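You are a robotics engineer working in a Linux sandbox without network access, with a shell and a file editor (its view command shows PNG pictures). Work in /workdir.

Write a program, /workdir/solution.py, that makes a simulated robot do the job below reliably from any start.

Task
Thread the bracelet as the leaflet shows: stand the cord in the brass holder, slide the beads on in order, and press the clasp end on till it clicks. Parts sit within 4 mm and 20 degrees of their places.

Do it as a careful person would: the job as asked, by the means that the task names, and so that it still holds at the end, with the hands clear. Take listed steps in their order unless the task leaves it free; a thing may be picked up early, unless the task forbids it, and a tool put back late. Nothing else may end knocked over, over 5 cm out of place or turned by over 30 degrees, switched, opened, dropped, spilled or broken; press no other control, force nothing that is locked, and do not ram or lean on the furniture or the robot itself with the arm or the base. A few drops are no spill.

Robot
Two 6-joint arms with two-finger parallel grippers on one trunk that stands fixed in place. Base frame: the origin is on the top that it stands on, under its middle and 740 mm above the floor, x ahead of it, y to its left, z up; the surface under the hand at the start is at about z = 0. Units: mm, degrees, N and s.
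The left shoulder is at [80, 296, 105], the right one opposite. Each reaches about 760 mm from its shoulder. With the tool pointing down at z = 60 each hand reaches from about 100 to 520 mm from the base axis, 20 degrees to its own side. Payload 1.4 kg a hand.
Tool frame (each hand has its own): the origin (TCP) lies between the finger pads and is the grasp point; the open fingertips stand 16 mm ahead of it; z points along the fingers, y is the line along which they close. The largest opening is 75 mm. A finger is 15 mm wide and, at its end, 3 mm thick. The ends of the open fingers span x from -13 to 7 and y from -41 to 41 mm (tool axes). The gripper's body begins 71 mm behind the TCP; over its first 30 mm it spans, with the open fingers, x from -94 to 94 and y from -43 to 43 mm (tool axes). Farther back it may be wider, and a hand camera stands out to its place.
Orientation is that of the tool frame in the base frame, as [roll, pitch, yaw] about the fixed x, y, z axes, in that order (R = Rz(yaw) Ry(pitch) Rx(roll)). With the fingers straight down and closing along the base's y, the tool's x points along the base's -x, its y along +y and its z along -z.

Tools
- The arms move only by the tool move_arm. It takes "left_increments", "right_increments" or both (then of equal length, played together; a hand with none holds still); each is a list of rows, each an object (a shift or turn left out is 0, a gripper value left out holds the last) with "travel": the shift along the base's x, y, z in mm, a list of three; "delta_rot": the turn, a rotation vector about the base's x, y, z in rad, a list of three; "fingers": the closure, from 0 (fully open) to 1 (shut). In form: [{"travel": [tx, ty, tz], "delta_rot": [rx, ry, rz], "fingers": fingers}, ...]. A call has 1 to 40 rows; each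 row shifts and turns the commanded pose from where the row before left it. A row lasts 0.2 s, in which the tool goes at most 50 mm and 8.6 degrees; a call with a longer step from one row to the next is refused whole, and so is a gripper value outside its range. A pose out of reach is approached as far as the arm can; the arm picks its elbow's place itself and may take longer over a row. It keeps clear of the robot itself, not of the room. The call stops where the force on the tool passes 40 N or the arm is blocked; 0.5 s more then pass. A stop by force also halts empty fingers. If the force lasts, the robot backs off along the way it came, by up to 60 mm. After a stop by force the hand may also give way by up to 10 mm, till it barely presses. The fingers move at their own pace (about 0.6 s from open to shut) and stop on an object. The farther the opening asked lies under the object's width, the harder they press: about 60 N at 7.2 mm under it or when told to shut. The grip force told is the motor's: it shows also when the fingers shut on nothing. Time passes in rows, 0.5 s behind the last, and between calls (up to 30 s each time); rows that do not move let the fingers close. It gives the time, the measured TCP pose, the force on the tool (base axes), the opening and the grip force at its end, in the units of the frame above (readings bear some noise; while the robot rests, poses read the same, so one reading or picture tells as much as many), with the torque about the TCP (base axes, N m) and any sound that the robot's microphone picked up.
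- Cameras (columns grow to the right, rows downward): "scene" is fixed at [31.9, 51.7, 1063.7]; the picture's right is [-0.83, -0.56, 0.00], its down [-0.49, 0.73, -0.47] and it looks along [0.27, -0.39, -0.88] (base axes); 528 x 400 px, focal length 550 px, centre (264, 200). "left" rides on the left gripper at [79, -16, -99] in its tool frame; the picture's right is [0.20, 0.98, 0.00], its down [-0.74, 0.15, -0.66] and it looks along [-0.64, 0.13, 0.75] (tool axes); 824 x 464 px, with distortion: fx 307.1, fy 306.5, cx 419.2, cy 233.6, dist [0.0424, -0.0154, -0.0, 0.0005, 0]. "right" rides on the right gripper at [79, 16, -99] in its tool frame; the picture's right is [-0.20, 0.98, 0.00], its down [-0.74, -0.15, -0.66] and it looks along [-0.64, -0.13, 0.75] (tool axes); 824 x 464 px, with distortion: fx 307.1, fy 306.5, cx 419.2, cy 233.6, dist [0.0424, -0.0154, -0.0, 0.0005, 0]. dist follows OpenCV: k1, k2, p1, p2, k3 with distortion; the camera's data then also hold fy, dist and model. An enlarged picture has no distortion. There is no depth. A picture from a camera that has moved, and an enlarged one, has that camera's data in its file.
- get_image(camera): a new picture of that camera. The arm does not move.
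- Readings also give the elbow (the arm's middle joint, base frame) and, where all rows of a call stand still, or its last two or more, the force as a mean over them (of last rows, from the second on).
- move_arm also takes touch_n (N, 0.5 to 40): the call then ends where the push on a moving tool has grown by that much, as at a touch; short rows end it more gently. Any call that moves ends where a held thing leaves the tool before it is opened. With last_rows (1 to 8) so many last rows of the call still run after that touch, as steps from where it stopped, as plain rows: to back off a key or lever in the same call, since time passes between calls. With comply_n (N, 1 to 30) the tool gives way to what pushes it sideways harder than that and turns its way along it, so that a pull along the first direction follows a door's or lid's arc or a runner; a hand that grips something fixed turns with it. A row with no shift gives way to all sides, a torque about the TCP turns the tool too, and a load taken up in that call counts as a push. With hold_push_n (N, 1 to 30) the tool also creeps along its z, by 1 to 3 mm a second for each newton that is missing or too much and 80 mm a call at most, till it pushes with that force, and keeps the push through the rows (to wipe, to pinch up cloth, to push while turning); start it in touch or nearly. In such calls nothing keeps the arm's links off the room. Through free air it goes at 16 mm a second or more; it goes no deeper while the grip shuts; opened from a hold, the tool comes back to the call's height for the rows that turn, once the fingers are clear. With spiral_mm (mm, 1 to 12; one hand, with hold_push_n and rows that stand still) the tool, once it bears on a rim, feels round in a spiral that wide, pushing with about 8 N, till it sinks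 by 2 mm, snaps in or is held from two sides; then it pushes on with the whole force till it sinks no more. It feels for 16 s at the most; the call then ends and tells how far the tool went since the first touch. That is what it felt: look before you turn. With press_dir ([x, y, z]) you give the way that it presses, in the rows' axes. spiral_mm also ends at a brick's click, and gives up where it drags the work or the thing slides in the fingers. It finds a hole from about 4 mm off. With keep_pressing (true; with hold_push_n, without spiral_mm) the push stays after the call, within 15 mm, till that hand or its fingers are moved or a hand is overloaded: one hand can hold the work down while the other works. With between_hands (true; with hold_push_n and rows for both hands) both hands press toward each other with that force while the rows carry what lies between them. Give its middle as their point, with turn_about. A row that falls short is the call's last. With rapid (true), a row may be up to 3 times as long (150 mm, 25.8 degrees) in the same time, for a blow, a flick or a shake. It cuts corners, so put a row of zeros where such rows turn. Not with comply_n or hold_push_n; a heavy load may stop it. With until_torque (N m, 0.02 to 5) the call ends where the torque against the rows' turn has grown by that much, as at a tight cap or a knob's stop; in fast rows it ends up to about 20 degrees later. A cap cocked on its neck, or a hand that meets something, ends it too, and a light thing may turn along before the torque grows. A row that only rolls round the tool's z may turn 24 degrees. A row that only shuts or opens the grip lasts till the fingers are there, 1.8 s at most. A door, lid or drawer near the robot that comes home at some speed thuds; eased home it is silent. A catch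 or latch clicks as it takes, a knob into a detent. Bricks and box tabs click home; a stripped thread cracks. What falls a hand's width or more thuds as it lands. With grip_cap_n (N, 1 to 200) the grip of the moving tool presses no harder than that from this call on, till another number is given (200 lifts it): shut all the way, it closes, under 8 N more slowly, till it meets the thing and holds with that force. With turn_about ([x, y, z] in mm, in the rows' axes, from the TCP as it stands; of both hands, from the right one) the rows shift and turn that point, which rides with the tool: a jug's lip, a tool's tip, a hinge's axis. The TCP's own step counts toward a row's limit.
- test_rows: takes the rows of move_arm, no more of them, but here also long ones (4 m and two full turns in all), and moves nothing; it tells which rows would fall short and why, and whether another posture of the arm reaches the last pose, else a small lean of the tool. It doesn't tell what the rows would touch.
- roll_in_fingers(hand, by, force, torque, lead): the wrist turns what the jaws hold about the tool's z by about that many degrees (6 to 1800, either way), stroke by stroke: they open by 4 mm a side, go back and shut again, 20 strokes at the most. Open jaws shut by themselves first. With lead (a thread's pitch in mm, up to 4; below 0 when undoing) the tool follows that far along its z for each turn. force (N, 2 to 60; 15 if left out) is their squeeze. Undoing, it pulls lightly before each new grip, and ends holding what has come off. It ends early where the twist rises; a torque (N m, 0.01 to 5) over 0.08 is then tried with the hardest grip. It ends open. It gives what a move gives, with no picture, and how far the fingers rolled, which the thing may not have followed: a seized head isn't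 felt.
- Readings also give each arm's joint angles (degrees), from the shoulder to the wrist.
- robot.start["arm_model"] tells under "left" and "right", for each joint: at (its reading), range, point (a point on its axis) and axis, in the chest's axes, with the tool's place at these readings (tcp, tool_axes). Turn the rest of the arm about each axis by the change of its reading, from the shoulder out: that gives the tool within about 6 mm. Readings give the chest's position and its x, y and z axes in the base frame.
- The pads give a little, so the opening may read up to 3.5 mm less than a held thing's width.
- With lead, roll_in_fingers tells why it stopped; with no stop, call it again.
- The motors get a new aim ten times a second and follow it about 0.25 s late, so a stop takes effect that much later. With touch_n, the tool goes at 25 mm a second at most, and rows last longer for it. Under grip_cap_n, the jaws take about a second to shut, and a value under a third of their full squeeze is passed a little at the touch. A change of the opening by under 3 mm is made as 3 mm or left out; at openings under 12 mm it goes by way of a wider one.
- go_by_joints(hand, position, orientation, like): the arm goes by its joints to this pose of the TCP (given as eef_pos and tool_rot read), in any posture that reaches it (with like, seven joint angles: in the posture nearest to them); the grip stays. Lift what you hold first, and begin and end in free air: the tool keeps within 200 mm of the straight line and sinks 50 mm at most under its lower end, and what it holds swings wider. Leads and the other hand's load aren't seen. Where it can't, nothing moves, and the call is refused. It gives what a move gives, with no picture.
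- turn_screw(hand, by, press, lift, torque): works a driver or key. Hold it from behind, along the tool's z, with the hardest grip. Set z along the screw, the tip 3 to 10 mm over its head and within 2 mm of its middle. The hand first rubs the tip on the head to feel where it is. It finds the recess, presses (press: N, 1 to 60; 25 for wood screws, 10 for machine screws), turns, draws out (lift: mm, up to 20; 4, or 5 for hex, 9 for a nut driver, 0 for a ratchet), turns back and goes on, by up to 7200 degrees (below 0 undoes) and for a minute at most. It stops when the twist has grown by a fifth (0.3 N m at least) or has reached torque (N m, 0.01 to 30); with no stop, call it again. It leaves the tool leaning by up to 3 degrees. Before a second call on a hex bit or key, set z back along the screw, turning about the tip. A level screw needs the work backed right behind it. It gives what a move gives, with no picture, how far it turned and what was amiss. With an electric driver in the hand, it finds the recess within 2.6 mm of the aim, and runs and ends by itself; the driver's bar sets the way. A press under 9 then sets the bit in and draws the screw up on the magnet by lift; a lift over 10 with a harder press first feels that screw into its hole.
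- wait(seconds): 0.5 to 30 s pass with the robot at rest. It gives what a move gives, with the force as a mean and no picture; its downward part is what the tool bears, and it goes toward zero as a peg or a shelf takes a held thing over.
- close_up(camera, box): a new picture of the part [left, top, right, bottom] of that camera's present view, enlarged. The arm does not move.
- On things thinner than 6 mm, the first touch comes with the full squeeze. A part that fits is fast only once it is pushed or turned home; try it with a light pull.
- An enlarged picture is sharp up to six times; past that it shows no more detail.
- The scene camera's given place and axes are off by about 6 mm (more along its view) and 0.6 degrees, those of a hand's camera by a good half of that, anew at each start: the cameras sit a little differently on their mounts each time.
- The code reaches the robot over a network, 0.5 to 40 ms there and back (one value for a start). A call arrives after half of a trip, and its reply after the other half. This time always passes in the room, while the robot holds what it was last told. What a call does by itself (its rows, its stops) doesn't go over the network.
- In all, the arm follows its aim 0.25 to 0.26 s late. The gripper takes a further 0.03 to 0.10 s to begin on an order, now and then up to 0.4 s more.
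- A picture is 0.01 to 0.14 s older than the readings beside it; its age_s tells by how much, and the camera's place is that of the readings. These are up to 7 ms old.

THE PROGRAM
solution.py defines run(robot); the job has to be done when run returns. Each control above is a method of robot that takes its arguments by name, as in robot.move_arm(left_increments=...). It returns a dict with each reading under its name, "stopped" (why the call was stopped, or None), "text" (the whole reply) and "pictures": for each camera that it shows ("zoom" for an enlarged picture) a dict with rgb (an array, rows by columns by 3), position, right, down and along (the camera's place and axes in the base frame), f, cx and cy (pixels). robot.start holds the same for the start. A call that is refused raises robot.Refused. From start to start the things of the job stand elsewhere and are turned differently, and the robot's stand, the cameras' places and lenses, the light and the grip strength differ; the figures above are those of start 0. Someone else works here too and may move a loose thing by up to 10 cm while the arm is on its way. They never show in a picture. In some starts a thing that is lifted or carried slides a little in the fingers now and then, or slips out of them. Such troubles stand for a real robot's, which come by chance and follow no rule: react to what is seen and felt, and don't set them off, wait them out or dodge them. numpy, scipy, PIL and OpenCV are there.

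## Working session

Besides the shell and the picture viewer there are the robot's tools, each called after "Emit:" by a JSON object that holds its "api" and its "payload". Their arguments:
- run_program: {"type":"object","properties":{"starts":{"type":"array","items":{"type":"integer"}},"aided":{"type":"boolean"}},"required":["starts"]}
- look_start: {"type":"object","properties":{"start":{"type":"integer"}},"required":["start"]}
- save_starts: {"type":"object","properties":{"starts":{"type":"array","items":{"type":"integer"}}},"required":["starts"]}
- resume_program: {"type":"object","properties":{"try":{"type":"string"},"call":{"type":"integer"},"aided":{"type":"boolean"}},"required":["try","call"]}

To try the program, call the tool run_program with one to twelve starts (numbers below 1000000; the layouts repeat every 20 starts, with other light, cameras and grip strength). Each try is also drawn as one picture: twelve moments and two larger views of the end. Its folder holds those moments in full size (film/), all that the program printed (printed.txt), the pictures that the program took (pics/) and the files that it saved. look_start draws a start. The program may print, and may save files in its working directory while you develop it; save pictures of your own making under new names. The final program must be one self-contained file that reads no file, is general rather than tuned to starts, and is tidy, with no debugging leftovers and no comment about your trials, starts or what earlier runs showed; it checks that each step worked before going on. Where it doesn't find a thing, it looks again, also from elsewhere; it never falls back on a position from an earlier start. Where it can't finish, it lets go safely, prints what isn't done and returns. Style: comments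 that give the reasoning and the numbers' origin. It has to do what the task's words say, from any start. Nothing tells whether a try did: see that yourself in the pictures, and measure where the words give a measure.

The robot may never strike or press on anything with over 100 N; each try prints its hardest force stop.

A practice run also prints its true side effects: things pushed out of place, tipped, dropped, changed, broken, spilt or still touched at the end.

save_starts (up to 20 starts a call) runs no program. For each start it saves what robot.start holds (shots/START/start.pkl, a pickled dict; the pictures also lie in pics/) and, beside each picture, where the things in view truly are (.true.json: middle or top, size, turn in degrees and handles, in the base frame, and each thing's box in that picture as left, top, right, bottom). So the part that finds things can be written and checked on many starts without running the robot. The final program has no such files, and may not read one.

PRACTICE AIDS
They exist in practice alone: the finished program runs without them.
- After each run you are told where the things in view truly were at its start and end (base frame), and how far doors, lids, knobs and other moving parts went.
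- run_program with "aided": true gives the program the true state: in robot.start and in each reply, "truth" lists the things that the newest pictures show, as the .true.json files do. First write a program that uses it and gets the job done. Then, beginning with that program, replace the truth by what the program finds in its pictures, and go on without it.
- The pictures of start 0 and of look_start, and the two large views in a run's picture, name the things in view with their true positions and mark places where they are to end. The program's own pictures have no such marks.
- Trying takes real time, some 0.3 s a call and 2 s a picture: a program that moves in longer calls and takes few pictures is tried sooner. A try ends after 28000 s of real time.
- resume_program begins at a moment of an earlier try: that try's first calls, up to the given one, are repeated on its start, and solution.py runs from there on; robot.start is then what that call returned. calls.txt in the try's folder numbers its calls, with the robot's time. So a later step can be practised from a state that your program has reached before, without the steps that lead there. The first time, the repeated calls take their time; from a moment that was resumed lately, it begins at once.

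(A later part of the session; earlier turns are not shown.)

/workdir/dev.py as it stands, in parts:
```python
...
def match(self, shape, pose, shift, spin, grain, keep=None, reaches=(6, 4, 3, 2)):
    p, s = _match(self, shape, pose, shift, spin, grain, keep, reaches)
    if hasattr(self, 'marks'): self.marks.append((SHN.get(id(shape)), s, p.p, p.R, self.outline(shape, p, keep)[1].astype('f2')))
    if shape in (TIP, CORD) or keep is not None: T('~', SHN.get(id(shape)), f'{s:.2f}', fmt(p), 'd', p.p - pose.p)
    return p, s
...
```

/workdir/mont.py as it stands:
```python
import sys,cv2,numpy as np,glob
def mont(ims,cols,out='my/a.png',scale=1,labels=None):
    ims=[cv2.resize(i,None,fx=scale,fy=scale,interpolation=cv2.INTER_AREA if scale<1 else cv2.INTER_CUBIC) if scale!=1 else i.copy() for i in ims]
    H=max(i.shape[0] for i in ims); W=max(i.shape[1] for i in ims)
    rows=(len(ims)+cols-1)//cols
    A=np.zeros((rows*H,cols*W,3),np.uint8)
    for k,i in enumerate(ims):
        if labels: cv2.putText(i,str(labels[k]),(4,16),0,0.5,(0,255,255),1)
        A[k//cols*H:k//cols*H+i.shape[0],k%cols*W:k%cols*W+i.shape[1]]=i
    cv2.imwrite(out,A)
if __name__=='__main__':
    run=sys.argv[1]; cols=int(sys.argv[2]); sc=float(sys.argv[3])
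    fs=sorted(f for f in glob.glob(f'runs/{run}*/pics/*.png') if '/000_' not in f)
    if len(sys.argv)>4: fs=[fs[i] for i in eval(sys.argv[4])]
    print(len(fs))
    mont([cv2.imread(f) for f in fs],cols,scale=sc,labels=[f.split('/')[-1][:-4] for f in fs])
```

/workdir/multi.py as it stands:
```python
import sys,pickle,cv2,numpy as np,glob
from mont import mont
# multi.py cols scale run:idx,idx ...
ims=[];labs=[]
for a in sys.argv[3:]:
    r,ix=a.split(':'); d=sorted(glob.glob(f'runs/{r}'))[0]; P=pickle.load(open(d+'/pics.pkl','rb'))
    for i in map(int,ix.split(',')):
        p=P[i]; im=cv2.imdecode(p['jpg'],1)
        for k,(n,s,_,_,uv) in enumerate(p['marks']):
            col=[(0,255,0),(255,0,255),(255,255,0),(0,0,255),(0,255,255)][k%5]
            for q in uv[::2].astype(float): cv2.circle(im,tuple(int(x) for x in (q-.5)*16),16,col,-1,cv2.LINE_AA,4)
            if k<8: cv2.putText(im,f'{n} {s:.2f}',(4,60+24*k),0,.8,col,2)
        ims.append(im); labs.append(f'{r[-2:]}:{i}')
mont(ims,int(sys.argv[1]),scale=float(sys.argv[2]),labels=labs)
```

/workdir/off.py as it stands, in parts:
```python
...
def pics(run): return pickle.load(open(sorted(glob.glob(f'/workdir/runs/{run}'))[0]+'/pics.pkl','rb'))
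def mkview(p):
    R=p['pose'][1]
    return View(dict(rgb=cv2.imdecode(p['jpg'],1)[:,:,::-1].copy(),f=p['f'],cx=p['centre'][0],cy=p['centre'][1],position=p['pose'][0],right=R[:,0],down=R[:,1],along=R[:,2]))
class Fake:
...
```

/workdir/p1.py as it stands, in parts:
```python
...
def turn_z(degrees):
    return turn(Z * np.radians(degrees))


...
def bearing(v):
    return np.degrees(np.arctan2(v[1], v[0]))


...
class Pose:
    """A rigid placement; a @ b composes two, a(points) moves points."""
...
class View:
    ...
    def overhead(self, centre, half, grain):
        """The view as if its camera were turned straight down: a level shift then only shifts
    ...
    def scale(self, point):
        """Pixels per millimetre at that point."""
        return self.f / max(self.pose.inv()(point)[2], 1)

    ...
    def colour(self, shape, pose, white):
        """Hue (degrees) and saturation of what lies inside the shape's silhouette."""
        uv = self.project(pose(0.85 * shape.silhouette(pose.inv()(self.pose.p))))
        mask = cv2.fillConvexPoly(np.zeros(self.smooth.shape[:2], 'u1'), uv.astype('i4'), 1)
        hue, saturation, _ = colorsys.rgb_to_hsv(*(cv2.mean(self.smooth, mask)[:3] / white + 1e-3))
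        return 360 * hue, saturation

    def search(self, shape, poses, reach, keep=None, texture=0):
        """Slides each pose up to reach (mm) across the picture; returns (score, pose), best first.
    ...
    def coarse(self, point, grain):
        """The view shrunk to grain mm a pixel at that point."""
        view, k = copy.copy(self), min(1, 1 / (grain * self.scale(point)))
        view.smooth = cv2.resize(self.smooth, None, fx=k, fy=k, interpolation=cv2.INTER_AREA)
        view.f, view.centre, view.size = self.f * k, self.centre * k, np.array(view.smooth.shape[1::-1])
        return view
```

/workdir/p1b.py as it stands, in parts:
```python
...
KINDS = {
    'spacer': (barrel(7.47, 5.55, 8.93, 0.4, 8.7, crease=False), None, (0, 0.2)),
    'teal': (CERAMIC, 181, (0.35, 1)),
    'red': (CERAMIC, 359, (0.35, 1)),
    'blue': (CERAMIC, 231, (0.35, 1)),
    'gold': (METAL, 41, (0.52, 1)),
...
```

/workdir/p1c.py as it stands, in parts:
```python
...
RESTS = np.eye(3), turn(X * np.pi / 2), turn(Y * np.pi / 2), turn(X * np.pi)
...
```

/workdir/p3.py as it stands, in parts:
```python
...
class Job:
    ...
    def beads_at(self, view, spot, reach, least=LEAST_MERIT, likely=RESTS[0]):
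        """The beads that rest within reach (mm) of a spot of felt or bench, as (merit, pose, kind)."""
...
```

View /workdir/my/a.png

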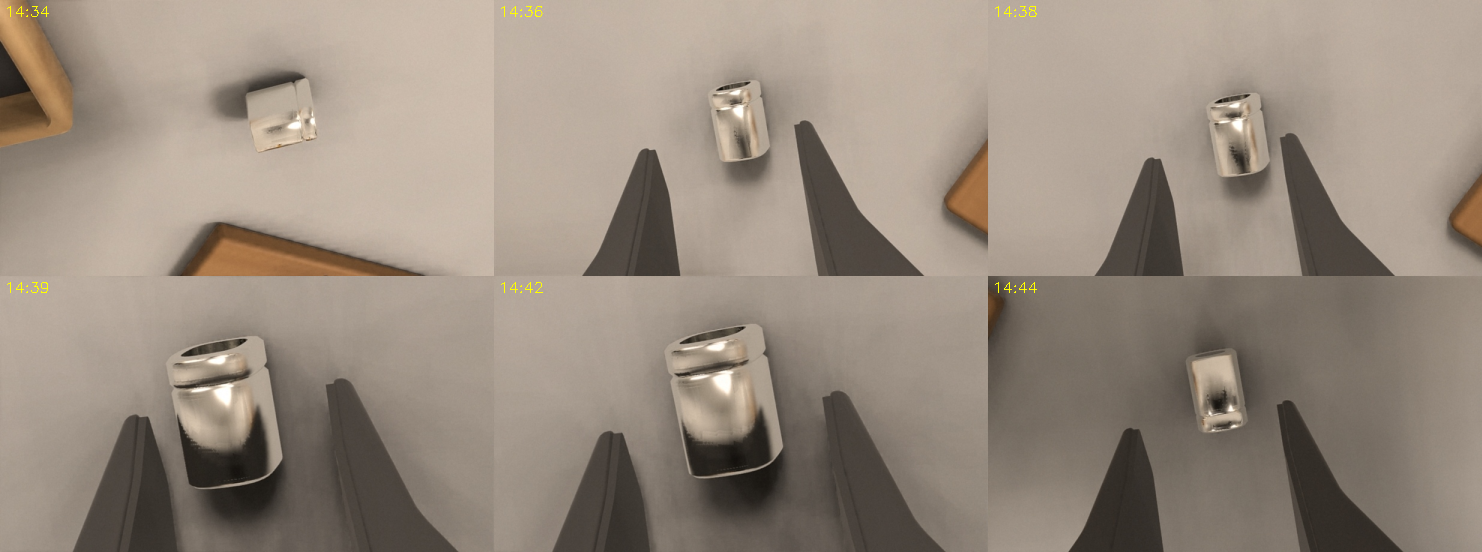

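```bash
cd /workdir && cat > t44.py <<'E'
from off import *
import sys
P=pics(sys.argv[1]); kind=sys.argv[2]
for i in map(int,sys.argv[3].split(',')):
    p=P[i]; v=mkview(p); shape=KINDS[kind][0]; print(i,[t[1:] for t in p['truth'] if kind in t[0] or dict(spacer='ribbed').get(kind,'zz') in t[0]], p['spots'][0])
    spot,reach=p['spots'][int(sys.argv[4]) if len(sys.argv)>4 else 0]
    top=v.overhead(spot+7*Z,reach+25,0.5)
    for r,rest in enumerate(RESTS[:3+(kind=='clasp')]):
        middle=spot+abs(rest[2])@shape.half*Z
        poses=[Pose(middle,turn_z(yaw)@rest) for yaw in range(0,180,15)]
        for score,g in top.search(shape,poses,reach,texture=.7)[:2]:
            out=f' r{r} {score:.2f} {g.p} y{bearing(g.R[:,1]):.0f} col {v.colour(shape,g,p["white"])[1]:.2f}'
            for reaches in [(6,4,3,2),(3,3,2)]:
                pose,share=v.match(shape,g,(4,4,3),(1.5,1.5,10),.3,reaches=reaches)
                s=v.coarse(pose.p,.35).search(shape,[pose],0,texture=.7)[0][0]
                out+=f' | {1.5*s+.5*share:.2f} {pose.p} y{bearing(pose.R[:,1]):.0f}'
            print(out)
E
python t44.py 031_start14 clasp 34,36,39,44
```

```text
34 [([291.0, -263.0, 8.0], 41.0, 90)] (array([ 301. , -269.9,    6.4]), 25)
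 r0 0.59 [ 289.1 -268.4   14.4] y-135 col 0.01 | 1.31 [ 288.4 -268.8   14.9] y-132 | 1.29 [ 288.4 -268.8   14.9] y-132
 r0 0.58 [ 289.1 -268.9   14.4] y-120 col 0.01 | 1.32 [ 288.6 -268.6   14.7] y-130 | 1.31 [ 288.9 -268.4   14.2] y-125
 r1 0.76 [ 293.9 -263.8   11.9] y135 col 0.02 | 1.86 [ 296.9 -261.2    7.9] y162 | 1.86 [ 296.9 -261.2    8. ] y162
 r1 0.65 [ 291.9 -265.8   11.9] y-135 col 0.02 | 1.25 [ 292.6 -265.5   11.5] y22 | 1.23 [ 292.6 -265.5   11.4] y-3
 r2 0.65 [ 290.6 -266.4   13.8] y-135 col 0.02 | 1.76 [ 298.6 -259.7    5.4] y-133 | 1.64 [ 296.  -261.9    8.2] y-135
 r2 0.56 [ 290.6 -266.9   13.8] y-150 col 0.02 | 1.25 [ 292.7 -265.8   12.3] y-141 | 1.21 [ 289.9 -267.2   14.4] y-145
 r3 0.65 [ 289.6 -267.9   14.4] y45 col 0.02 | 1.37 [ 290.2 -267.3   13.8] y42 | 1.34 [ 289.  -268.2   15.1] y44
 r3 0.59 [ 290.1 -267.9   14.4] y60 col 0.02 | 1.32 [ 289.7 -267.7   14.1] y58 | 1.27 [ 289.6 -267.8   14.3] y58
36 [([291.0, -263.0, 8.0], 41.0, 90)] (array([ 297. , -261.1,    2.2]), 25)
 r0 0.66 [ 301.  -262.6   10.2] y-150 col 0.04 | 1.14 [ 300.9 -263.8    7.7] y-143 | 1.13 [ 300.9 -263.4    7.3] y-151
 r0 0.61 [ 300.5 -263.1   10.2] y-165 col 0.04 | 1.07 [ 299.9 -263.5    8.8] y-157 | 1.18 [ 300.4 -263.5    9.3] y-161
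 r1 0.81 [ 295.  -257.6    7.7] y135 col 0.03 | 1.41 [ 294.9 -256.9   11.6] y-30 | 1.53 [ 294.9 -256.7   12.5] y-39
 r1 0.67 [ 294.5 -257.6    7.7] y150 col 0.03 | 1.36 [ 294.9 -257.6    6.5] y-27 | 1.31 [ 294.7 -257.5    7.3] y-23
 r2 0.84 [ 292.  -259.6    9.7] y-150 col 0.02 | 1.46 [ 292.3 -259.9    8.8] y-146 | 1.48 [ 292.1 -259.7    9.7] y-147
 r2 0.83 [ 293.5 -258.6    9.7] y-135 col 0.04 | 1.48 [ 293.7 -258.1   12. ] y-137 | 1.48 [ 293.7 -258.1   12. ] y-137
 r3 0.74 [ 301.  -262.6   10.2] y30 col 0.04 | 1.18 [ 300.4 -263.3    8. ] y35 | 1.28 [ 300.9 -263.4    6.7] y30
 r3 0.70 [ 300.5 -262.6   10.2] y15 col 0.04 | 1.26 [ 300.3 -263.7    6.9] y29 | 1.28 [ 300.6 -263.3    6.8] y24
39 [([291.0, -263.0, 8.0], 41.0, 90)] (array([ 293.3, -260.9,   -7.8]), 8)
 r0 0.74 [ 288.4 -260.4    0.2] y-150 col 0.02 | 1.76 [ 289.2 -261.9   -4. ] y-139 | 1.50 [ 289.1 -261.3   -2.3] y-142
 r0 0.71 [ 288.4 -260.9    0.2] y-135 col 0.02 | 1.78 [ 289.2 -262.    -4.3] y-138 | 1.77 [ 289.2 -261.9   -4. ] y-139
 r1 0.78 [ 289.8 -260.4   -2.3] y135 col 0.03 | 1.73 [ 290.6 -262.2   -8.2] y8 | 1.68 [ 290.3 -262.    -8.7] y131
 r1 0.76 [ 293.3 -265.4   -2.3] y-135 col 0.03 | 1.44 [ 292.8 -265.2    0.4] y-153 | 1.46 [ 293.6 -266.2   -5.6] y78
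 r2 0.67 [ 290.8 -263.4   -0.3] y135 col 0.03 | 1.30 [ 291.1 -262.3    8.2] y134 | 1.29 [ 291.1 -262.3    8.2] y134
 r2 0.66 [ 289.8 -260.4   -0.3] y-120 col 0.03 | 1.15 [ 290.5 -260.9   -0.2] y-122 | 1.16 [ 290.2 -260.4    1.5] y-123
 r3 0.73 [ 288.4 -261.4    0.2] y45 col 0.02 | 1.64 [ 289.2 -261.7   -0.7] y42 | 1.53 [ 289.1 -262.    -1. ] y46
 r3 0.69 [ 289.4 -260.9    0.2] y60 col 0.03 | 1.30 [ 289.4 -261.4   -3.1] y58 | 1.32 [ 289.3 -261.4   -2.4] y60
44 [([291.0, -263.0, 8.0], 41.0, 90)] (array([ 291.1, -260.7,  -16.8]), 25)
 r0 0.84 [ 297.5 -263.1   -8.8] y-135 col 0.05 | 1.28 [ 297.6 -263.2   -6. ] y-125 | 1.31 [ 297.6 -263.3   -5.5] y-126
 r0 0.82 [ 295.5 -261.2   -8.8] y-150 col 0.04 | 1.43 [ 295.7 -261.2  -10.5] y-158 | 1.45 [ 295.3 -260.1  -12.5] y-154
 r1 0.76 [ 298.1 -264.2  -11.2] y135 col 0.05 | 1.33 [ 297.5 -263.4  -13.4] y-41 | 1.35 [ 298.1 -265.    -6.9] y151
 r1 0.72 [ 298.6 -262.2  -11.2] y120 col 0.05 | 1.19 [ 298.6 -262.9   -8.5] y128 | 1.20 [ 298.6 -262.8   -8.6] y133
 r2 1.10 [ 297.6 -262.6   -9.3] y-135 col 0.05 | 1.98 [ 297.5 -263.7   -6.1] y-136 | 2.00 [ 297.5 -263.8   -5.6] y-136
 r2 0.78 [ 297.1 -262.6   -9.3] y-150 col 0.05 | 1.80 [ 298.  -263.3   -6.3] y-142 | 1.71 [ 298.  -263.2   -6.9] y-142
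 r3 0.86 [ 295.5 -261.2   -8.8] y45 col 0.04 | 1.24 [ 296.3 -261.5   -9.3] y33 | 1.36 [ 295.7 -261.3   -9.8] y43
 r3 0.84 [ 295.5 -261.2   -8.8] y30 col 0.04 | 1.49 [ 295.5 -260.5  -12.8] y24 | 1.52 [ 295.5 -260.2  -13.7] y24
```

```bash
cd /workdir && for r in 031_start3 031_start6 031_start19; do echo "== $r"; sed 's/^ *//; s/  */ /g; s/\[ /[/g; s/ \]/]/g' runs/$r/trace.txt | grep -nE '^DROP|^pick|^# .*(clasp|ribbed|red cer)|^survey' | awk -F: '{print}' | cut -c1-90 | grep -A4 DROP | grep -v '^--' | head -60; done
```

```text
== 031_start3
124:DROP at [300.9 -352.2 92.1]
127:pick(clasp)
133:# silver clasp end [328.0, -362.0, 12.0] -107.0 0
148:# silver clasp end [304.0, -380.0, 12.0] -105.0 0
162:DROP at [306.1 -289.8 85.1]
165:pick(clasp)
171:# silver clasp end [315.0, -284.0, 6.0] -152.0 90
234:# silver clasp end [299.0, -261.0, 60.0] 100.0 28
249:pick(clasp)
267:DROP at [291.6 -223.2 81.3]
270:pick(clasp)
276:# silver clasp end [294.0, -218.0, 8.0] 116.0 0
296:# silver clasp end [307.0, -199.0, 206.0] 90.0 9
300:# silver clasp end [297.0, -183.0, 57.0] 79.0 1
335:DROP at [257.1 -97.9 85.2]
338:pick(spacer)
344:# silver ribbed spacer [238.0, -65.0, 9.0] -83.0 0
372:DROP at [283.5 -160.3 84.9]
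375:pick(spacer)
381:# silver ribbed spacer [199.0, -233.0, 5.0] 21.0 0
538:# silver ribbed spacer [302.0, -198.0, 204.0] -88.0 0
542:# silver ribbed spacer [254.0, -168.0, 56.0] -57.0 1
579:DROP at [271.9 -167.2 84.9]
582:pick(crystal)
627:pick(crystal)
645:DROP at [287.4 -240.5 78.4]
648:pick(crystal)
753:pick(crystal)
793:pick(gold)
813:DROP at [272.1 -131.9 86.1]
816:pick(gold)
840:# silver ribbed spacer [272.0, -7.0, 9.0] -90.0 0
851:DROP at [274.1 -148.3 82.5]
854:pick(gold)
860:# silver ribbed spacer [272.0, -8.0, 9.0] -90.0 0
911:pick(gold)
954:pick(red)
974:DROP at [295.1 -308.9 80.7]
977:pick(red)
983:# red ceramic bead [280.0, -338.0, 11.0] -115.0 90
1129:survey()
== 031_start6
146:DROP at [166.1 -95.1 117.8]
149:pick(clasp)
155:# silver clasp end [104.0, -246.0, 8.0] -49.0 90
167:# silver clasp end [105.0, -246.0, 8.0] -49.0 90
244:survey()
406:DROP at [148.1 -46.3 83.9]
409:pick(spacer)
416:# silver ribbed spacer [135.0, -26.0, 9.0] -65.0 0
447:DROP at [171.1 -80.7 85.5]
450:pick(spacer)
456:# silver ribbed spacer [160.0, -54.0, 9.0] -74.0 0
675:survey()
818:pick(crystal)
837:DROP at [169.7 -83.4 87.3]
840:pick(crystal)
847:# silver ribbed spacer [161.0, -53.0, 9.0] -74.0 0
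871:DROP at [172.5 -76.3 87.7]
874:pick(crystal)
907:# silver ribbed spacer [158.0, 39.0, 9.0] -67.0 0
911:# silver ribbed spacer [167.0, -45.0, 9.0] -114.0 0
931:pick(crystal)
990:DROP at [134.4 -25.1 84.4]
993:pick(gold)
1039:pick(gold)
1057:DROP at [167.6 -44.1 147.1]
1060:pick(gold)
1145:survey()
1247:pick(red)
1267:DROP at [169.5 -94.3 109.5]
1270:pick(red)
1319:pick(red)
1337:DROP at [157.9 -67.6 158.9]
1340:pick(red)
1391:pick(red)
== 031_start19
126:DROP at [217.8 -135.4 92.4]
129:pick(clasp)
135:# silver clasp end [170.0, -186.0, 6.0] -43.0 90
282:# silver clasp end [233.0, -201.0, 6.0] -36.0 90
365:survey()
511:DROP at [229.2 -132.3 84.8]
514:pick(spacer)
520:# silver ribbed spacer [192.0, 33.0, 9.0] -68.0 0
524:# silver ribbed spacer [238.0, -184.0, 5.0] -72.0 0
540:# silver clasp end [224.0, -204.0, 6.0] -42.0 90
547:DROP at [235.2 -159.8 82.1]
550:pick(spacer)
556:# silver ribbed spacer [238.0, -176.0, 5.0] -74.0 0
579:# silver ribbed spacer [250.0, -146.0, 203.0] -89.0 1
583:# silver ribbed spacer [229.0, -131.0, 57.0] -44.0 1
622:DROP at [212.5 -111.5 84.7]
625:pick(crystal)
657:DROP at [223.1 -101.3 89.]
660:pick(crystal)
707:pick(crystal)
713:# silver ribbed spacer [195.0, 29.0, 9.0] -68.0 0
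755:pick(gold)
775:DROP at [235.7 -130.2 86.6]
778:pick(gold)
784:# silver ribbed spacer [195.0, 30.0, 9.0] -68.0 0
786:# silver ribbed spacer [227.0, -131.0, 5.0] -41.0 0
825:pick(gold)
907:DROP at [242.6 -206.4 96.]
910:pick(gold)
983:pick(red)
1004:DROP at [223.8 -157.3 91.8]
1007:pick(red)
1013:# red ceramic bead [233.0, -178.0, 7.0] -42.0 0
1056:DROP at [227.5 -173.7 76.9]
1059:pick(red)
1065:# red ceramic bead [176.0, -192.0, 7.0] -84.0 90
1088:# red ceramic bead [364.0, -259.0, 56.0] 156.0 161
1101:pick(red)
```

```bash
cd /workdir && cl() { sed 's/^ *//; s/  */ /g; s/\[ /[/g; s/ \]/]/g' runs/$1/trace.txt | sed -n "$2p" | grep -Ev '^\.|^~|^go|^travel|^creep|^lower|^# .*(tray|cord)|^found [0-9]+ (blue|copper|teal|gold|crystal)' | cut -c1-130 | head -$3; echo; }; cl 031_start3 977,1010 12; cl 031_start6 149,200 16; cl 031_start6 450,490 14;  cl 031_start19 129,300 50
```

```text
pick(red)
find(red)
scan([294.7 -308.3 0.])
# red ceramic bead [280.0, -338.0, 11.0] -115.0 90
level_on(v134,TRAY,<[302.1 -400.8 0.] y-106 t0.0>,45) = <[305.3 -401. 0.] y-105 t0.0>
found 134 red 1.67 <[279.7 -339.2 11.5] y70 t90.0>
found 134 red 1.68 <[279.7 -339.1 11.6] y70 t90.0>
= <[279.7 -339.1 11.6] y70 t90.0>
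level_on(v135,TRAY,<[305.3 -401. 0.] y-105 t0.0>,45) = <[301.1 -400.2 -0.] y-106 t0.0>
see_again(red,<[276.5 -338. 11.6] y69 t90.0>,25) = <[280.6 -339.7 8.8] y69 t90.0>
see_again(red,<[280.6 -339.7 8.8] y69 t90.0>,8) = <[280. -338.6 9.9] y68 t90.0>
# blue ceramic bead [281.0, -393.0, 11.0] -116.0 0

pick(clasp)
find(clasp)
scan([166.2 -94.9 0.])
# silver clasp end [104.0, -246.0, 8.0] -49.0 90
level_on(v23,TRAY,<[130.8 2.3 0.] y-73 t0.0>,45) = <[133. -3.7 -0.] y-74 t0.0>
found 23 spacer 2.35 <[111. -8.2 6.] y119 t0.0>
found 23 spacer 2.36 <[111. -8.3 6.1] y119 t0.0>
scan([287.3 -249.6 0.])
# silver clasp end [105.0, -246.0, 8.0] -49.0 90
level_on(v24,TRAY,<[287.3 -249.6 0.] y-91 t0.0>,45) = <[282.8 -247.8 -0.] y-92 t0.0>
found 24 red 2.28 <[261.7 -203.1 11.6] y85 t0.0>
found 24 red 2.34 <[304.4 -292.8 10.7] y105 t0.0>
found 24 red 2.35 <[304.4 -292.8 10.7] y105 t0.0>
scan([133. -3.7 -0.])
level_on(v25,TRAY,<[133. -3.7 -0.] y-74 t0.0>,45) = <[131.5 1.2 0.] y-73 t0.0>
found 25 spacer 2.31 <[110.1 -3.5 5.4] y122 t0.0>

pick(spacer)
find(spacer)
scan([170.6 -82.2 0.])
# silver ribbed spacer [160.0, -54.0, 9.0] -74.0 0
level_on(v59,TRAY,<[129. 1. 0.] y-73 t0.0>,45) = <[131. -3.5 -0.] y-74 t0.0>
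found 59 spacer 2.33 <[150.3 -45.3 6.7] y109 t0.0>
found 59 spacer 2.33 <[150.3 -45.3 6.9] y109 t0.0>
= <[150.3 -45.3 6.7] y109 t0.0>
level_on(v60,TRAY,<[131. -3.5 -0.] y-74 t0.0>,45) = <[128.9 -1. 0.] y-73 t0.0>
see_again(spacer,<[148.4 -42.7 6.7] y109 t0.0>,25) = <[149.4 -43.7 7.6] y110 t0.0>
see_again(spacer,<[149.4 -43.7 7.6] y110 t0.0>,8) = None
find(spacer)
scan([149.4 -43.7 0.])
level_on(v63,TRAY,<[128.9 -1. 0.] y-73 t0.0>,45) = <[131.8 -0.2 -0.] y-74 t0.0>

pick(clasp)
find(clasp)
scan([217.7 -134.3 0.])
# silver clasp end [170.0, -186.0, 6.0] -43.0 90
level_on(v21,TRAY,<[186.1 -23.6 0.] y-78 t0.0>,45) = <[184.8 -23.8 0.] y-78 t0.0>
scan([184.8 -23.8 0.])
level_on(v22,TRAY,<[184.8 -23.8 0.] y-78 t0.0>,45) = <[184.9 -23.3 0.] y-77 t0.0>
found 22 spacer 2.24 <[163.5 -26.6 5.1] y119 t0.0>
found 22 spacer 2.22 <[163.5 -26.6 5.1] y119 t0.0>
found 22 spacer 2.32 <[199.2 26.8 5.] y110 t0.0>
found 22 spacer 2.32 <[199.2 26.9 4.8] y110 t0.0>
found 22 spacer 2.32 <[199.3 27. 4.7] y110 t0.0>
found 22 spacer 2.23 <[199.3 27.1 4.6] y112 t0.0>
scan([242.5 -359. 0.])
level_on(v23,TRAY,<[242.5 -359. 0.] y-56 t0.0>,45) = <[242.8 -356. -0.] y-56 t0.0>
found 23 red 2.10 <[199.4 -332.7 10.9] y120 t0.0>
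found 23 red 2.19 <[287.1 -380.6 9.5] y142 t0.0>
scan([327.7 -134.3 0.])
scan([272.7 -39. 0.])
level_on(v25,TRAY,<[184.9 -23.3 0.] y-77 t0.0>,45) = None
found 25 spacer 2.28 <[202.7 28.4 4.3] y111 t0.0>
scan([162.7 -39. 0.])
level_on(v26,TRAY,<[184.9 -23.3 0.] y-77 t0.0>,45) = <[187. -23.4 0.] y-77 t0.0>
found 26 spacer 2.20 <[165.3 -26.7 4.7] y119 t0.0>
found 26 spacer 2.19 <[200.8 26.6 5.4] y112 t0.0>
scan([107.7 -134.3 0.])
found 27 clasp 1.74 <[177. -194.3 5.9] y-43 t90.0>
= <[177. -194.3 5.9] y-43 t90.0>
? short: row 4, 5, 6, 7 (row 4: the arm would meet the robot's body; short by 13.0 mm and 
? short: row 10, 11, 12, 13 (row 10: the arm would meet the robot's body; short by 6.0 mm 
? short: row 7, 8, 9, 10 (row 7: the arm would meet the robot's body; short by 8.0 mm and 
? short: row 8, 9, 10 (row 8: the arm would meet the robot's body; short by 6.0 mm and 1.0
? short: row 9, 10, 11, 12 (row 9: the arm would meet the robot's body; short by 10.0 mm a
? short: row 5, 6, 7 (row 5: the arm would meet the robot's body; short by 24.0 mm and 6.0
? short: row 10, 11, 12 (row 10: the arm would meet the robot's body; short by 19.0 mm and
? short: row 4, 5, 6, 7 (row 4: the arm would meet the robot's body; short by 13.0 mm and 
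? short: row 10, 11, 12, 13 (row 10: the arm would meet the robot's body; short by 6.0 mm 
? short: row 7, 8, 9, 10 (row 7: the arm would meet the robot's body; short by 8.0 mm and 
? short: row 8, 9, 10 (row 8: the arm would meet the robot's body; short by 6.0 mm and 1.0
? short: row 9, 10, 11, 12 (row 9: the arm would meet the robot's body; short by 10.0 mm a
? short: row 5, 6, 7 (row 5: the arm would meet the robot's body; short by 24.0 mm and 6.0
? short: row 10, 11, 12 (row 10: the arm would meet the robot's body; short by 19.0 mm and
? short: row 5, 6, 7, 8 (row 5: the arm would meet the robot's body; short by 21.0 mm and 
? short: row 9, 10, 11 (row 9: the arm would meet the robot's body; short by 27.0 mm and 8
? short: row 8, 9, 10, 11 (row 8: the arm would meet the robot's body; short by 21.0 mm an
? short: row 10, 11, 12 (row 10: the arm would meet the robot's body; short by 18.0 mm and
? short: row 8, 9, 10 (row 8: the arm would meet the robot's body; short by 28.0 mm and 10
? short: row 5, 6, 7, 8, 9 (row 5: the arm would meet the robot's body; short by 10.0 mm a
? short: row 8, 9, 10 (row 8: the arm would meet the robot's body; short by 19.0 mm and 7.
? short: row 5, 6, 7, 8 (row 5: the arm would meet the robot's body; short by 21.0 mm and 
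```

```bash
cd /workdir && cl() { sed 's/^ *//; s/  */ /g; s/\[ /[/g; s/ \]/]/g' runs/$1/trace.txt | sed -n "$2p" | grep -Ev '^\.|^\?|^~|^go|^travel|^creep|^lower|^# .*(tray|cord)|^found [0-9]+ (blue|copper|teal|gold|crystal)' | cut -c1-130 | head -$3; echo; }; cl 031_start3 995,1040 14;  cl 031_start19 175,330 26 | grep -v found; python multi.py 4 0.45 '031_start3:136,137,138,139' '031_start6:61,62,63,64' '031_start19:29,30,31,32'
```

```text
level_on(v135,TRAY,<[305.3 -401. 0.] y-105 t0.0>,45) = <[301.1 -400.2 -0.] y-106 t0.0>
see_again(red,<[276.5 -338. 11.6] y69 t90.0>,25) = <[280.6 -339.7 8.8] y69 t90.0>
see_again(red,<[280.6 -339.7 8.8] y69 t90.0>,8) = <[280. -338.6 9.9] y68 t90.0>
# blue ceramic bead [281.0, -393.0, 11.0] -116.0 0
see_again(red,<[280. -338.6 9.9] y68 t90.0>,5) = None
find(red)
scan([280. -338.6 0.])
level_on(v139,TRAY,<[301.1 -400.2 -0.] y-106 t0.0>,45) = <[304.6 -399.7 0.] y-106 t0.0>
found 139 red 1.69 <[278.9 -337.9 12.8] y69 t90.0>
= <[278.9 -337.9 12.8] y69 t90.0>
level_on(v140,TRAY,<[304.6 -399.7 0.] y-106 t0.0>,45) = <[301.4 -399.1 0.] y-106 t0.0>
see_again(red,<[276.1 -337.2 12.8] y69 t90.0>,25) = <[279.3 -338.5 9.4] y69 t90.0>
see_again(red,<[279.3 -338.5 9.4] y69 t90.0>,8) = None
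find(red)

scan([272.7 -39. 0.])
level_on(v25,TRAY,<[184.9 -23.3 0.] y-77 t0.0>,45) = None
scan([162.7 -39. 0.])
level_on(v26,TRAY,<[184.9 -23.3 0.] y-77 t0.0>,45) = <[187. -23.4 0.] y-77 t0.0>
scan([107.7 -134.3 0.])
= <[177. -194.3 5.9] y-43 t90.0>
# silver clasp end [233.0, -201.0, 6.0] -36.0 90
see_again(clasp,<[177. -194.3 5.9] y-43 t90.0>,25) = None
find(clasp)
scan([177. -194.3 0.])
scan([187. -23.4 0.])
level_on(v31,TRAY,<[187. -23.4 0.] y-77 t0.0>,45) = <[184.9 -23.2 -0.] y-77 t0.0>
scan([242.8 -356. -0.])
level_on(v32,TRAY,<[242.8 -356. -0.] y-56 t0.0>,45) = <[243. -355.9 -0.] y-56 t0.0>
scan([287. -194.3 0.])
scan([232. -99.1 0.])
level_on(v34,TRAY,<[184.9 -23.2 -0.] y-77 t0.0>,45) = <[185.1 -23. 0.] y-77 t0.0>
```

View /workdir/my/a.png

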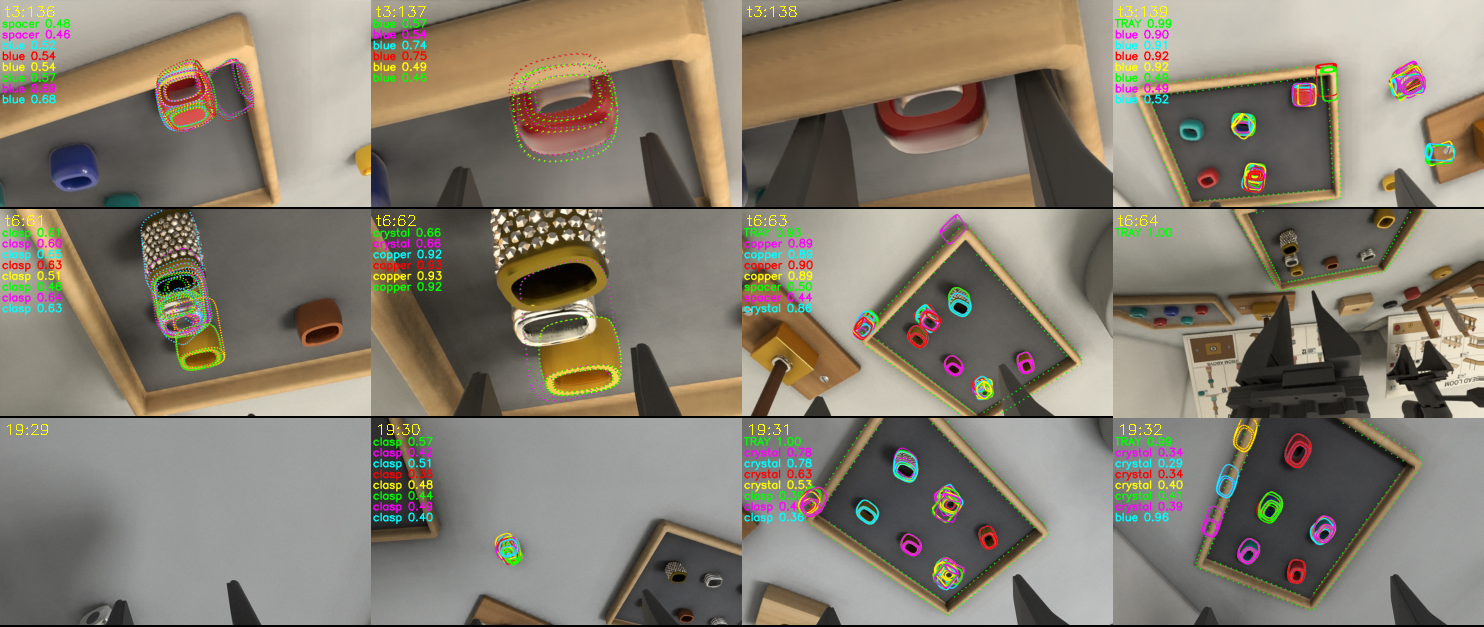

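```bash
cd /workdir && sed -i 's/for yaw in range(0,180,15)\]/for yaw in range(0,360 if kind=="clasp" and r in (1,2) else 180,15)]/' t44.py && python t44.py 031_start14 clasp 36 | grep -E 'r1|r2|^3'; python - <<'E'
from off import *
P=pics('031_start19')
for i in range(21,50):
    p=P[i]; t=[t for t in p['truth'] if 'clasp' in t[0]]
    if t and 'spots' in p:
        v=mkview(p); j=Job(Fake(3)); j.missed={'clasp'}; j.loose=['clasp','blue','copper']; j.white=p['white']; c=np.array(t[0][1])
        cov=min(np.abs(s[:2]-c[:2]).max() for s,r in p['spots'])
        print(i,c,f'cov {cov:.0f} scale {v.scale(c):.1f}',[[f'{m:.2f} z{q.p[2]:.0f} r{round(abs(q.R[2])@[2,1,0])}' for m,q,k in j.beads_at(v,c*[1,1,0]+dz*Z,22,1.0) if k=='clasp'][:1] for dz in (3,-3,-9,9)])
E
sed 's/^ *//; s/  */ /g; s/\[ /[/g; s/ \]/]/g' runs/031_start14/trace.txt > my/t.txt; grep -nE '^(DROP|set_down|survey|pick|# silver clasp)' my/t.txt | cut -c1-80 | head -50; grep -c '^?' my/t.txt
```

```text
36 [([291.0, -263.0, 8.0], 41.0, 90)] (array([ 297. , -261.1,    2.2]), 25)
 r1 0.82 [ 295.  -257.6    7.7] y-45 col 0.03 | 1.55 [ 294.9 -256.6   13. ] y-51 | 1.54 [ 294.9 -256.6   13. ] y-46
 r1 0.81 [ 295.  -257.6    7.7] y135 col 0.03 | 1.41 [ 294.9 -256.9   11.6] y-30 | 1.53 [ 294.9 -256.7   12.5] y-39
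 r2 0.85 [ 293.5 -258.6    9.7] y45 col 0.04 | 1.48 [ 293.7 -258.1   12.1] y43 | 1.48 [ 293.7 -258.1   12.1] y43
 r2 0.84 [ 292.  -259.6    9.7] y-150 col 0.02 | 1.46 [ 292.3 -259.9    8.8] y-146 | 1.48 [ 292.1 -259.7    9.7] y-147
21 [ 170. -186.    6.] cov 16 scale 3.4 [[], [], [], []]
22 [ 170. -186.    6.] cov 90 scale 4.5 [[], [], [], []]
23 [ 170. -186.    6.] cov 101 scale 4.6 [[], [], [], []]
24 [ 170. -186.    6.] cov 86 scale 5.1 [[], [], [], []]
25 [ 170. -186.    6.] cov 75 scale 5.7 [[], [], [], []]
26 [ 170. -186.    6.] cov 75 scale 4.3 [[], [], [], []]
27 [ 170. -186.    6.] cov 16 scale 2.9 [['1.74 z6 r1'], ['1.73 z5 r1'], ['1.73 z3 r1'], ['1.70 z8 r1']]
29 [ 233. -201.    6.] cov 56 scale 5.6 [['1.61 z8 r1'], ['1.54 z2 r1'], ['1.52 z-3 r1'], ['1.65 z15 r1']]
30 [ 233. -201.    6.] cov 16 scale 2.5 [['1.10 z6 r1'], ['1.14 z1 r1'], ['1.17 z-4 r1'], ['1.13 z18 r0']]
31 [ 233. -201.    6.] cov 106 scale 4.0 [[], [], [], []]
32 [ 233. -201.    6.] cov 83 scale 3.5 [[], [], [], []]
33 [ 233. -201.    6.] cov 18 scale 3.3 [['1.17 z10 r1'], ['1.16 z4 r1'], ['1.11 z-3 r1'], ['1.35 z18 r1']]
34 [ 233. -201.    6.] cov 30 scale 3.3 [['1.84 z4 r1'], ['1.73 z-2 r1'], ['1.73 z-5 r1'], ['1.85 z5 r1']]
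35 [ 233. -201.    6.] cov 39 scale 3.1 [[], [], [], []]
36 [ 233. -201.    6.] cov 94 scale 2.5 [[], [], [], []]
37 [ 233. -201.    6.] cov 39 scale 1.9 [['1.37 z11 r2'], ['1.33 z0 r1'], ['1.34 z-5 r1'], ['1.51 z14 r1']]
38 [ 233. -201.    6.] cov 17 scale 2.9 [['1.12 z16 r0'], ['1.66 z5 r1'], ['1.53 z2 r1'], ['1.22 z16 r1']]
42 [ 233. -201.    6.] cov 106 scale 4.3 [[], [], [], []]
43 [ 233. -201.    6.] cov 84 scale 3.6 [[], [], [], []]
44 [ 233. -201.    6.] cov 254 scale 6.7 [[], [], [], []]
45 [ 233. -201.    6.] cov 114 scale 4.9 [[], [], [], []]
46 [ 233. -201.    6.] cov 10 scale 3.2 [['1.12 z4 r1'], ['1.32 z-2 r1'], ['1.35 z-5 r1'], ['1.15 z11 r1']]
47 [ 233. -201.    6.] cov 22 scale 3.1 [['1.72 z8 r1'], ['1.69 z7 r1'], ['1.34 z-1 r0'], ['1.33 z17 r0']]
48 [ 233. -201.    6.] cov 162 scale 5.4 [[], [], [], []]
49 [ 233. -201.    6.] cov 252 scale 7.2 [[], [], [], []]
9:survey()
14:# silver clasp end [304.0, -358.0, 12.0] -51.0 0
111:pick(clasp)
130:DROP at [293.9 -255. 84.8]
133:pick(clasp)
139:# silver clasp end [201.0, -332.0, 8.0] -60.0 180
214:set_down(clasp,<[1.8 -0. 12.6] y-180 t37.3>)
218:# silver clasp end [295.0, -258.0, 55.0] 123.0 109
231:pick(clasp)
237:# silver clasp end [291.0, -263.0, 8.0] 41.0 90
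305:set_down(clasp,<[2.5 0. 10.3] y0 t86.8>)
308:# silver clasp end [304.0, -264.0, 62.0] -26.0 58
323:pick(clasp)
329:# silver clasp end [307.0, -266.0, 8.0] -114.0 90
345:set_down(clasp,<[3.1 -0. 10.9] y-180 t52.9>)
349:# silver clasp end [294.0, -262.0, 48.0] -48.0 159
361:pick(clasp)
367:# silver clasp end [296.0, -262.0, 8.0] -48.0 180
383:set_down(clasp,<[0.5 0. 12.8] y-90 t37.9>)
386:# silver clasp end [297.0, -277.0, 51.0] 157.0 115
398:pick(clasp)
407:# silver clasp end [294.0, -282.0, 6.0] 154.0 90
453:set_down(clasp,<[-0.7 0. 13.4] y-90 t55.0>)
456:# silver clasp end [300.0, -265.0, 61.0] 134.0 20
471:pick(clasp)
477:# silver clasp end [302.0, -268.0, 8.0] 134.0 0
489:DROP at [291.4 -252. 76.8]
492:pick(clasp)
498:# silver clasp end [247.0, -291.0, 6.0] 123.0 90
514:set_down(clasp,<[2.7 -0. 11.9] y-90 t74.9>)
517:# silver clasp end [302.0, -265.0, 61.0] 95.0 67
533:pick(clasp)
539:# silver clasp end [304.0, -263.0, 6.0] 94.0 90
583:set_down(clasp,<[5.2 0. 12.9] y-90 t61.8>)
586:# silver clasp end [298.0, -276.0, 51.0] -23.0 149
597:pick(clasp)
606:# silver clasp end [291.0, -283.0, 8.0] -1.0 180
4399:survey()
4493:pick(spacer)
4510:DROP at [286.1 -149.9 85.6]
4513:pick(spacer)
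4606:set_down(spacer,<[2.5 0. 12.1] y-0 t14.9>)
4624:pick(spacer)
4645:DROP at [277.1 -202.6 93.]
4648:pick(spacer)
4693:set_down(spacer,<[3.5 -0. 13.9] y-90 t28.2>)
4711:pick(crystal)
4728:DROP at [263.5 -167.4 84.1]
4731:pick(crystal)
4773:set_down(crystal,<[0.3 -0. 11.2] y0 t52.9>)
3654
```

```bash
cd /workdir && sed -n '583,640p' my/t.txt | grep -Ev '^~|^creep|^lower|^# .*(tray|cord)' | cut -c1-150; sed -n '640,4500p' my/t.txt | grep '^?' | cut -c1-50 | sort | uniq -c | sort -rn | head -5; sed -n '4380,4500p' my/t.txt | grep -Ev '^\?|^~|^creep|^lower|^# .*(tray|cord)' | cut -c1-150 | head -30
```

```text
set_down(clasp,<[5.2 0. 12.9] y-90 t61.8>)
.529 t785.0 n29 [-5.6 -12. -6.9] -> [297.4, -276.2, 61.6] F [0.2, 0.0, 0.5] w 14.4 
travel(<[296.5 -276.7 65.6] y68 t35.0>,(<[293.5 -277. 14.6] y68 t35.0>)) = True
# silver clasp end [298.0, -276.0, 51.0] -23.0 149
.531 t786.6 n5 [-2.5 -0.7 -36.8] -> [296.0, -276.7, 25.3] F [0.4, 0.7, 1.4] w 14.4 
go(<[296.5 -276.7 31.6] y68 t35.0>) = None
.532 t787.5 n2 [0. 0. -3.] -> [295.0, -276.5, 22.8] F [1.3, -0.4, 2.4] w 14.4 
.533 t788.5 n2 [0. 0. -3.] -> [295.0, -276.8, 22.7] F [0.3, 0.5, 6.2] w 14.4 
.534 t789.4 n2 [0. 0. -3.] -> [295.1, -276.8, 22.7] F [-0.5, 0.1, 8.2] w 14.4 
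.535 t790.4 n2 [0. 0. -3.] -> [295.3, -276.9, 23.1] F [-2.1, 1.3, 11.2] w 14.4 
.536 t791.3 n2 [0. 0. 7.8] -> [294.6, -276.7, 23.3] F [0.2, 0.8, 3.0] w 14.4 
.537 t792.2 n1 [0. 0. 0.] -> [294.4, -276.0, 24.2] F [-0.12, 0.45, 2.46] w 26.5 
.538 t793.6 n4 [0. 0. 55.] -> [295.3, -278.2, 76.4] F [0.7, 0.0, -0.5] w 26.5 
pick(clasp)
find(clasp)
= <[298.9 -265.8 22.2] y-22 t0.0>
.540 t799.8 n27 [2.3 8.8 1.1] -> [295.9, -267.5, 75.0] F [0.0, 0.6, -1.5] w 26.5 
travel(<[297.5 -269.4 84.1] y-112 t28.0>,(<[294.5 -269.8 33.1] y-112 t28.0>)) = True
.541 t800.6 n1 [0. 0. 0.] -> [297.1, -267.4, 75.8] F [-1.19, -0.27, -0.74] w 26.5 
# teal ceramic bead [330.0, -458.0, 11.0] -62.0 0
# red ceramic bead [366.0, -429.0, 11.0] -33.0 0
# teal ceramic bead [338.0, -395.0, 11.0] -70.0 0
# silver clasp end [291.0, -283.0, 8.0] -1.0 180
see_again(clasp,<[298.9 -265.8 22.2] y-22 t0.0>,25) = <[289.1 -291.9 23.8] y-146 t0.0>
.544 t803.9 n2 [0. 0. 0.] -> [297.2, -267.4, 75.9] F [-0.52, 0.25, -0.44] w 26.5 
.546 t806.1 n7 [-13.5 -27.8 3.2] -> [284.4, -295.5, 80.1] F [1.5, -0.1, 2.1] w 26.5 
travel(<[283.6 -295.6 85.3] y-146 t37.0>,(<[280.6 -295.6 34.3] y-146 t37.0>)) = True
.547 t807.0 n1 [0. 0. 0.] -> [284.1, -294.7, 80.2] F [0.08, -0.06, -0.23] w 23.4 
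# red ceramic bead [277.0, -391.0, 11.0] -53.0 0
# blue ceramic bead [302.0, -424.0, 11.0] -58.0 0
level_on(v114,TRAY,<[320.5 -405.1 -0.] y-48 t0.0>,45) = <[328.2 -405.5 0.] y-48 t0.0>
see_again(clasp,<[296.5 -292.5 23.8] y-146 t0.0>,25) = <[275.5 -291.3 21.2] y-158 t0.0>
.550 t810.9 n5 [-14.8 2. -37.9] -> [269.1, -293.8, 43.0] F [0.6, 0.6, 0.1] w 20.3 
go(<[269.4 -293.7 46.7] y-158 t37.0>) = None
see_again(clasp,<[275.5 -291.3 21.2] y-158 t0.0>,8) = <[275.4 -285.6 12.4] y-163 t0.0>
see_again(clasp,<[275.4 -285.6 12.4] y-163 t0.0>,5) = None
.564 t825.1 n3 [0. 0. 42.7] -> [269.7, -288.1, 41.0] F [0.5, 1.2, -2.8] w 20.3 
find(clasp)
scan([275.4 -285.6 0.])
.565 t826.2 n1 [0. 0. 0.] -> [270.0, -287.6, 41.6] F [0.01, -0.65, -1.08] w 74.9 
? short: row 1, 2, 3, 4, 5, 6, 7 (row 1: the arm would meet the robot's body; short by 16.
? short: row 1, 2, 3, 4, 5, 6, 7, 8, 9 (row 1: the arm would meet the robot's body; short 
? short: row 1, 2, 3, 4, 5, 6, 7, 8, 9 (row 1: the arm would meet the robot's body; short 
? short: row 1, 2, 3, 4, 5, 6, 7, 8, 10 (row 1: the arm would meet the robot's body; short
? short: row 1, 2, 3, 4, 5, 6, 7 (row 1: the arm would meet the robot's body; short by 18.
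? short: row 1, 2, 3, 4, 5, 6, 7 (row 1: the arm would meet the robot's body; short by 19.
? short: row 1, 2, 3, 4, 5, 6, 7 (row 1: the arm would meet the robot's body; short by 19.
? short: row 1, 2, 3, 4, 5, 6, 7 (row 1: the arm would meet the robot's body; short by 16.
? short: row 1, 2, 3, 4, 5, 6, 7, 8, 9 (row 1: the arm would meet the robot's body; short 
? short: row 1, 2, 3, 4, 5, 6, 7, 8, 9 (row 1: the arm would meet the robot's body; short 
? short: row 1, 2, 3, 4, 5, 6, 7, 8, 10 (row 1: the arm would meet the robot's body; short
? short: row 1, 2, 3, 4, 5, 6, 7 (row 1: the arm would meet the robot's body; short by 18.
? short: row 1, 2, 3, 4, 5, 6, 7 (row 1: the arm would meet the robot's body; short by 19.
? short: row 1, 2, 3, 4, 5, 6, 7 (row 1: the arm would meet the robot's body; short by 19.
    710 ? short: row 1, 2, 3, 4, 5, 6, 7, 8, 9 (row 1: the
    704 ? short: row 1, 2, 3, 4, 5, 6, 7 (row 1: the arm w
    471 ? short: row 1, 2, 3, 4, 5, 6 (row 1: the arm woul
    442 ? short: row 1, 2, 3, 4, 5, 6, 7, 8, 9, 10 (row 1:
    436 ? short: row 1, 2, 3, 4, 5, 6, 7, 8 (row 1: the ar
travel(<[203.7 -343.1 119.9] y163 t7.0>) = False
travel(<[203.7 -343.1 119.9] y163 t2.1>) = False
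survey()
.4078 t967.1 n1 [0. 0. 0.] -> [270.4, -287.7, 42.6] F [0.34, -0.13, -0.74] w 74.9 
travel(<[239.5 -313.7 174.9] y176 t7.0>) = False
travel(<[207.4 -197. 174.9] y-145 t6.9>) = False
travel(<[121.6 -131.1 174.9] y-110 t6.2>) = False
travel(<[251.3 -241.7 174.9] y-163 t17.1>) = False
travel(<[183.1 -142.6 174.9] y-128 t16.5>) = False
travel(<[204.9 -339. 174.9] y165 t3.2>) = False
travel(<[152.3 -182. 174.9] y-128 t3.8>) = False
travel(<[239.5 -313.7 174.9] y176 t7.0>) = False
pick(spacer)
find(spacer)
= <[223.2 -20.9 4.9] y127 t0.0>
.4164 t975.2 n20 [-50.2 264.5 21.8] -> [217.0, -23.4, 60.8] F [-0.4, -1.1, 0.0] w 74.9 
travel(<[220.1 -23.2 69.3] y-143 t28.0>,(<[218.6 -25.8 18.3] y-143 t28.0>)) = True
.4165 t978.9 n1 [0. 0. 0.] -> [217.4, -22.6, 60.5] F [0.08, -0.51, -0.15] w 26.9 
see_again(spacer,<[223.2 -20.9 4.9] y127 t0.0>,25) = <[239.3 -24.7 8.8] y125 t0.0>
.4168 t982.9 n4 [18.1 -2.8 -27.8] -> [233.9, -26.2, 35.9] F [0.1, -0.1, 0.6] w 24.2 
```

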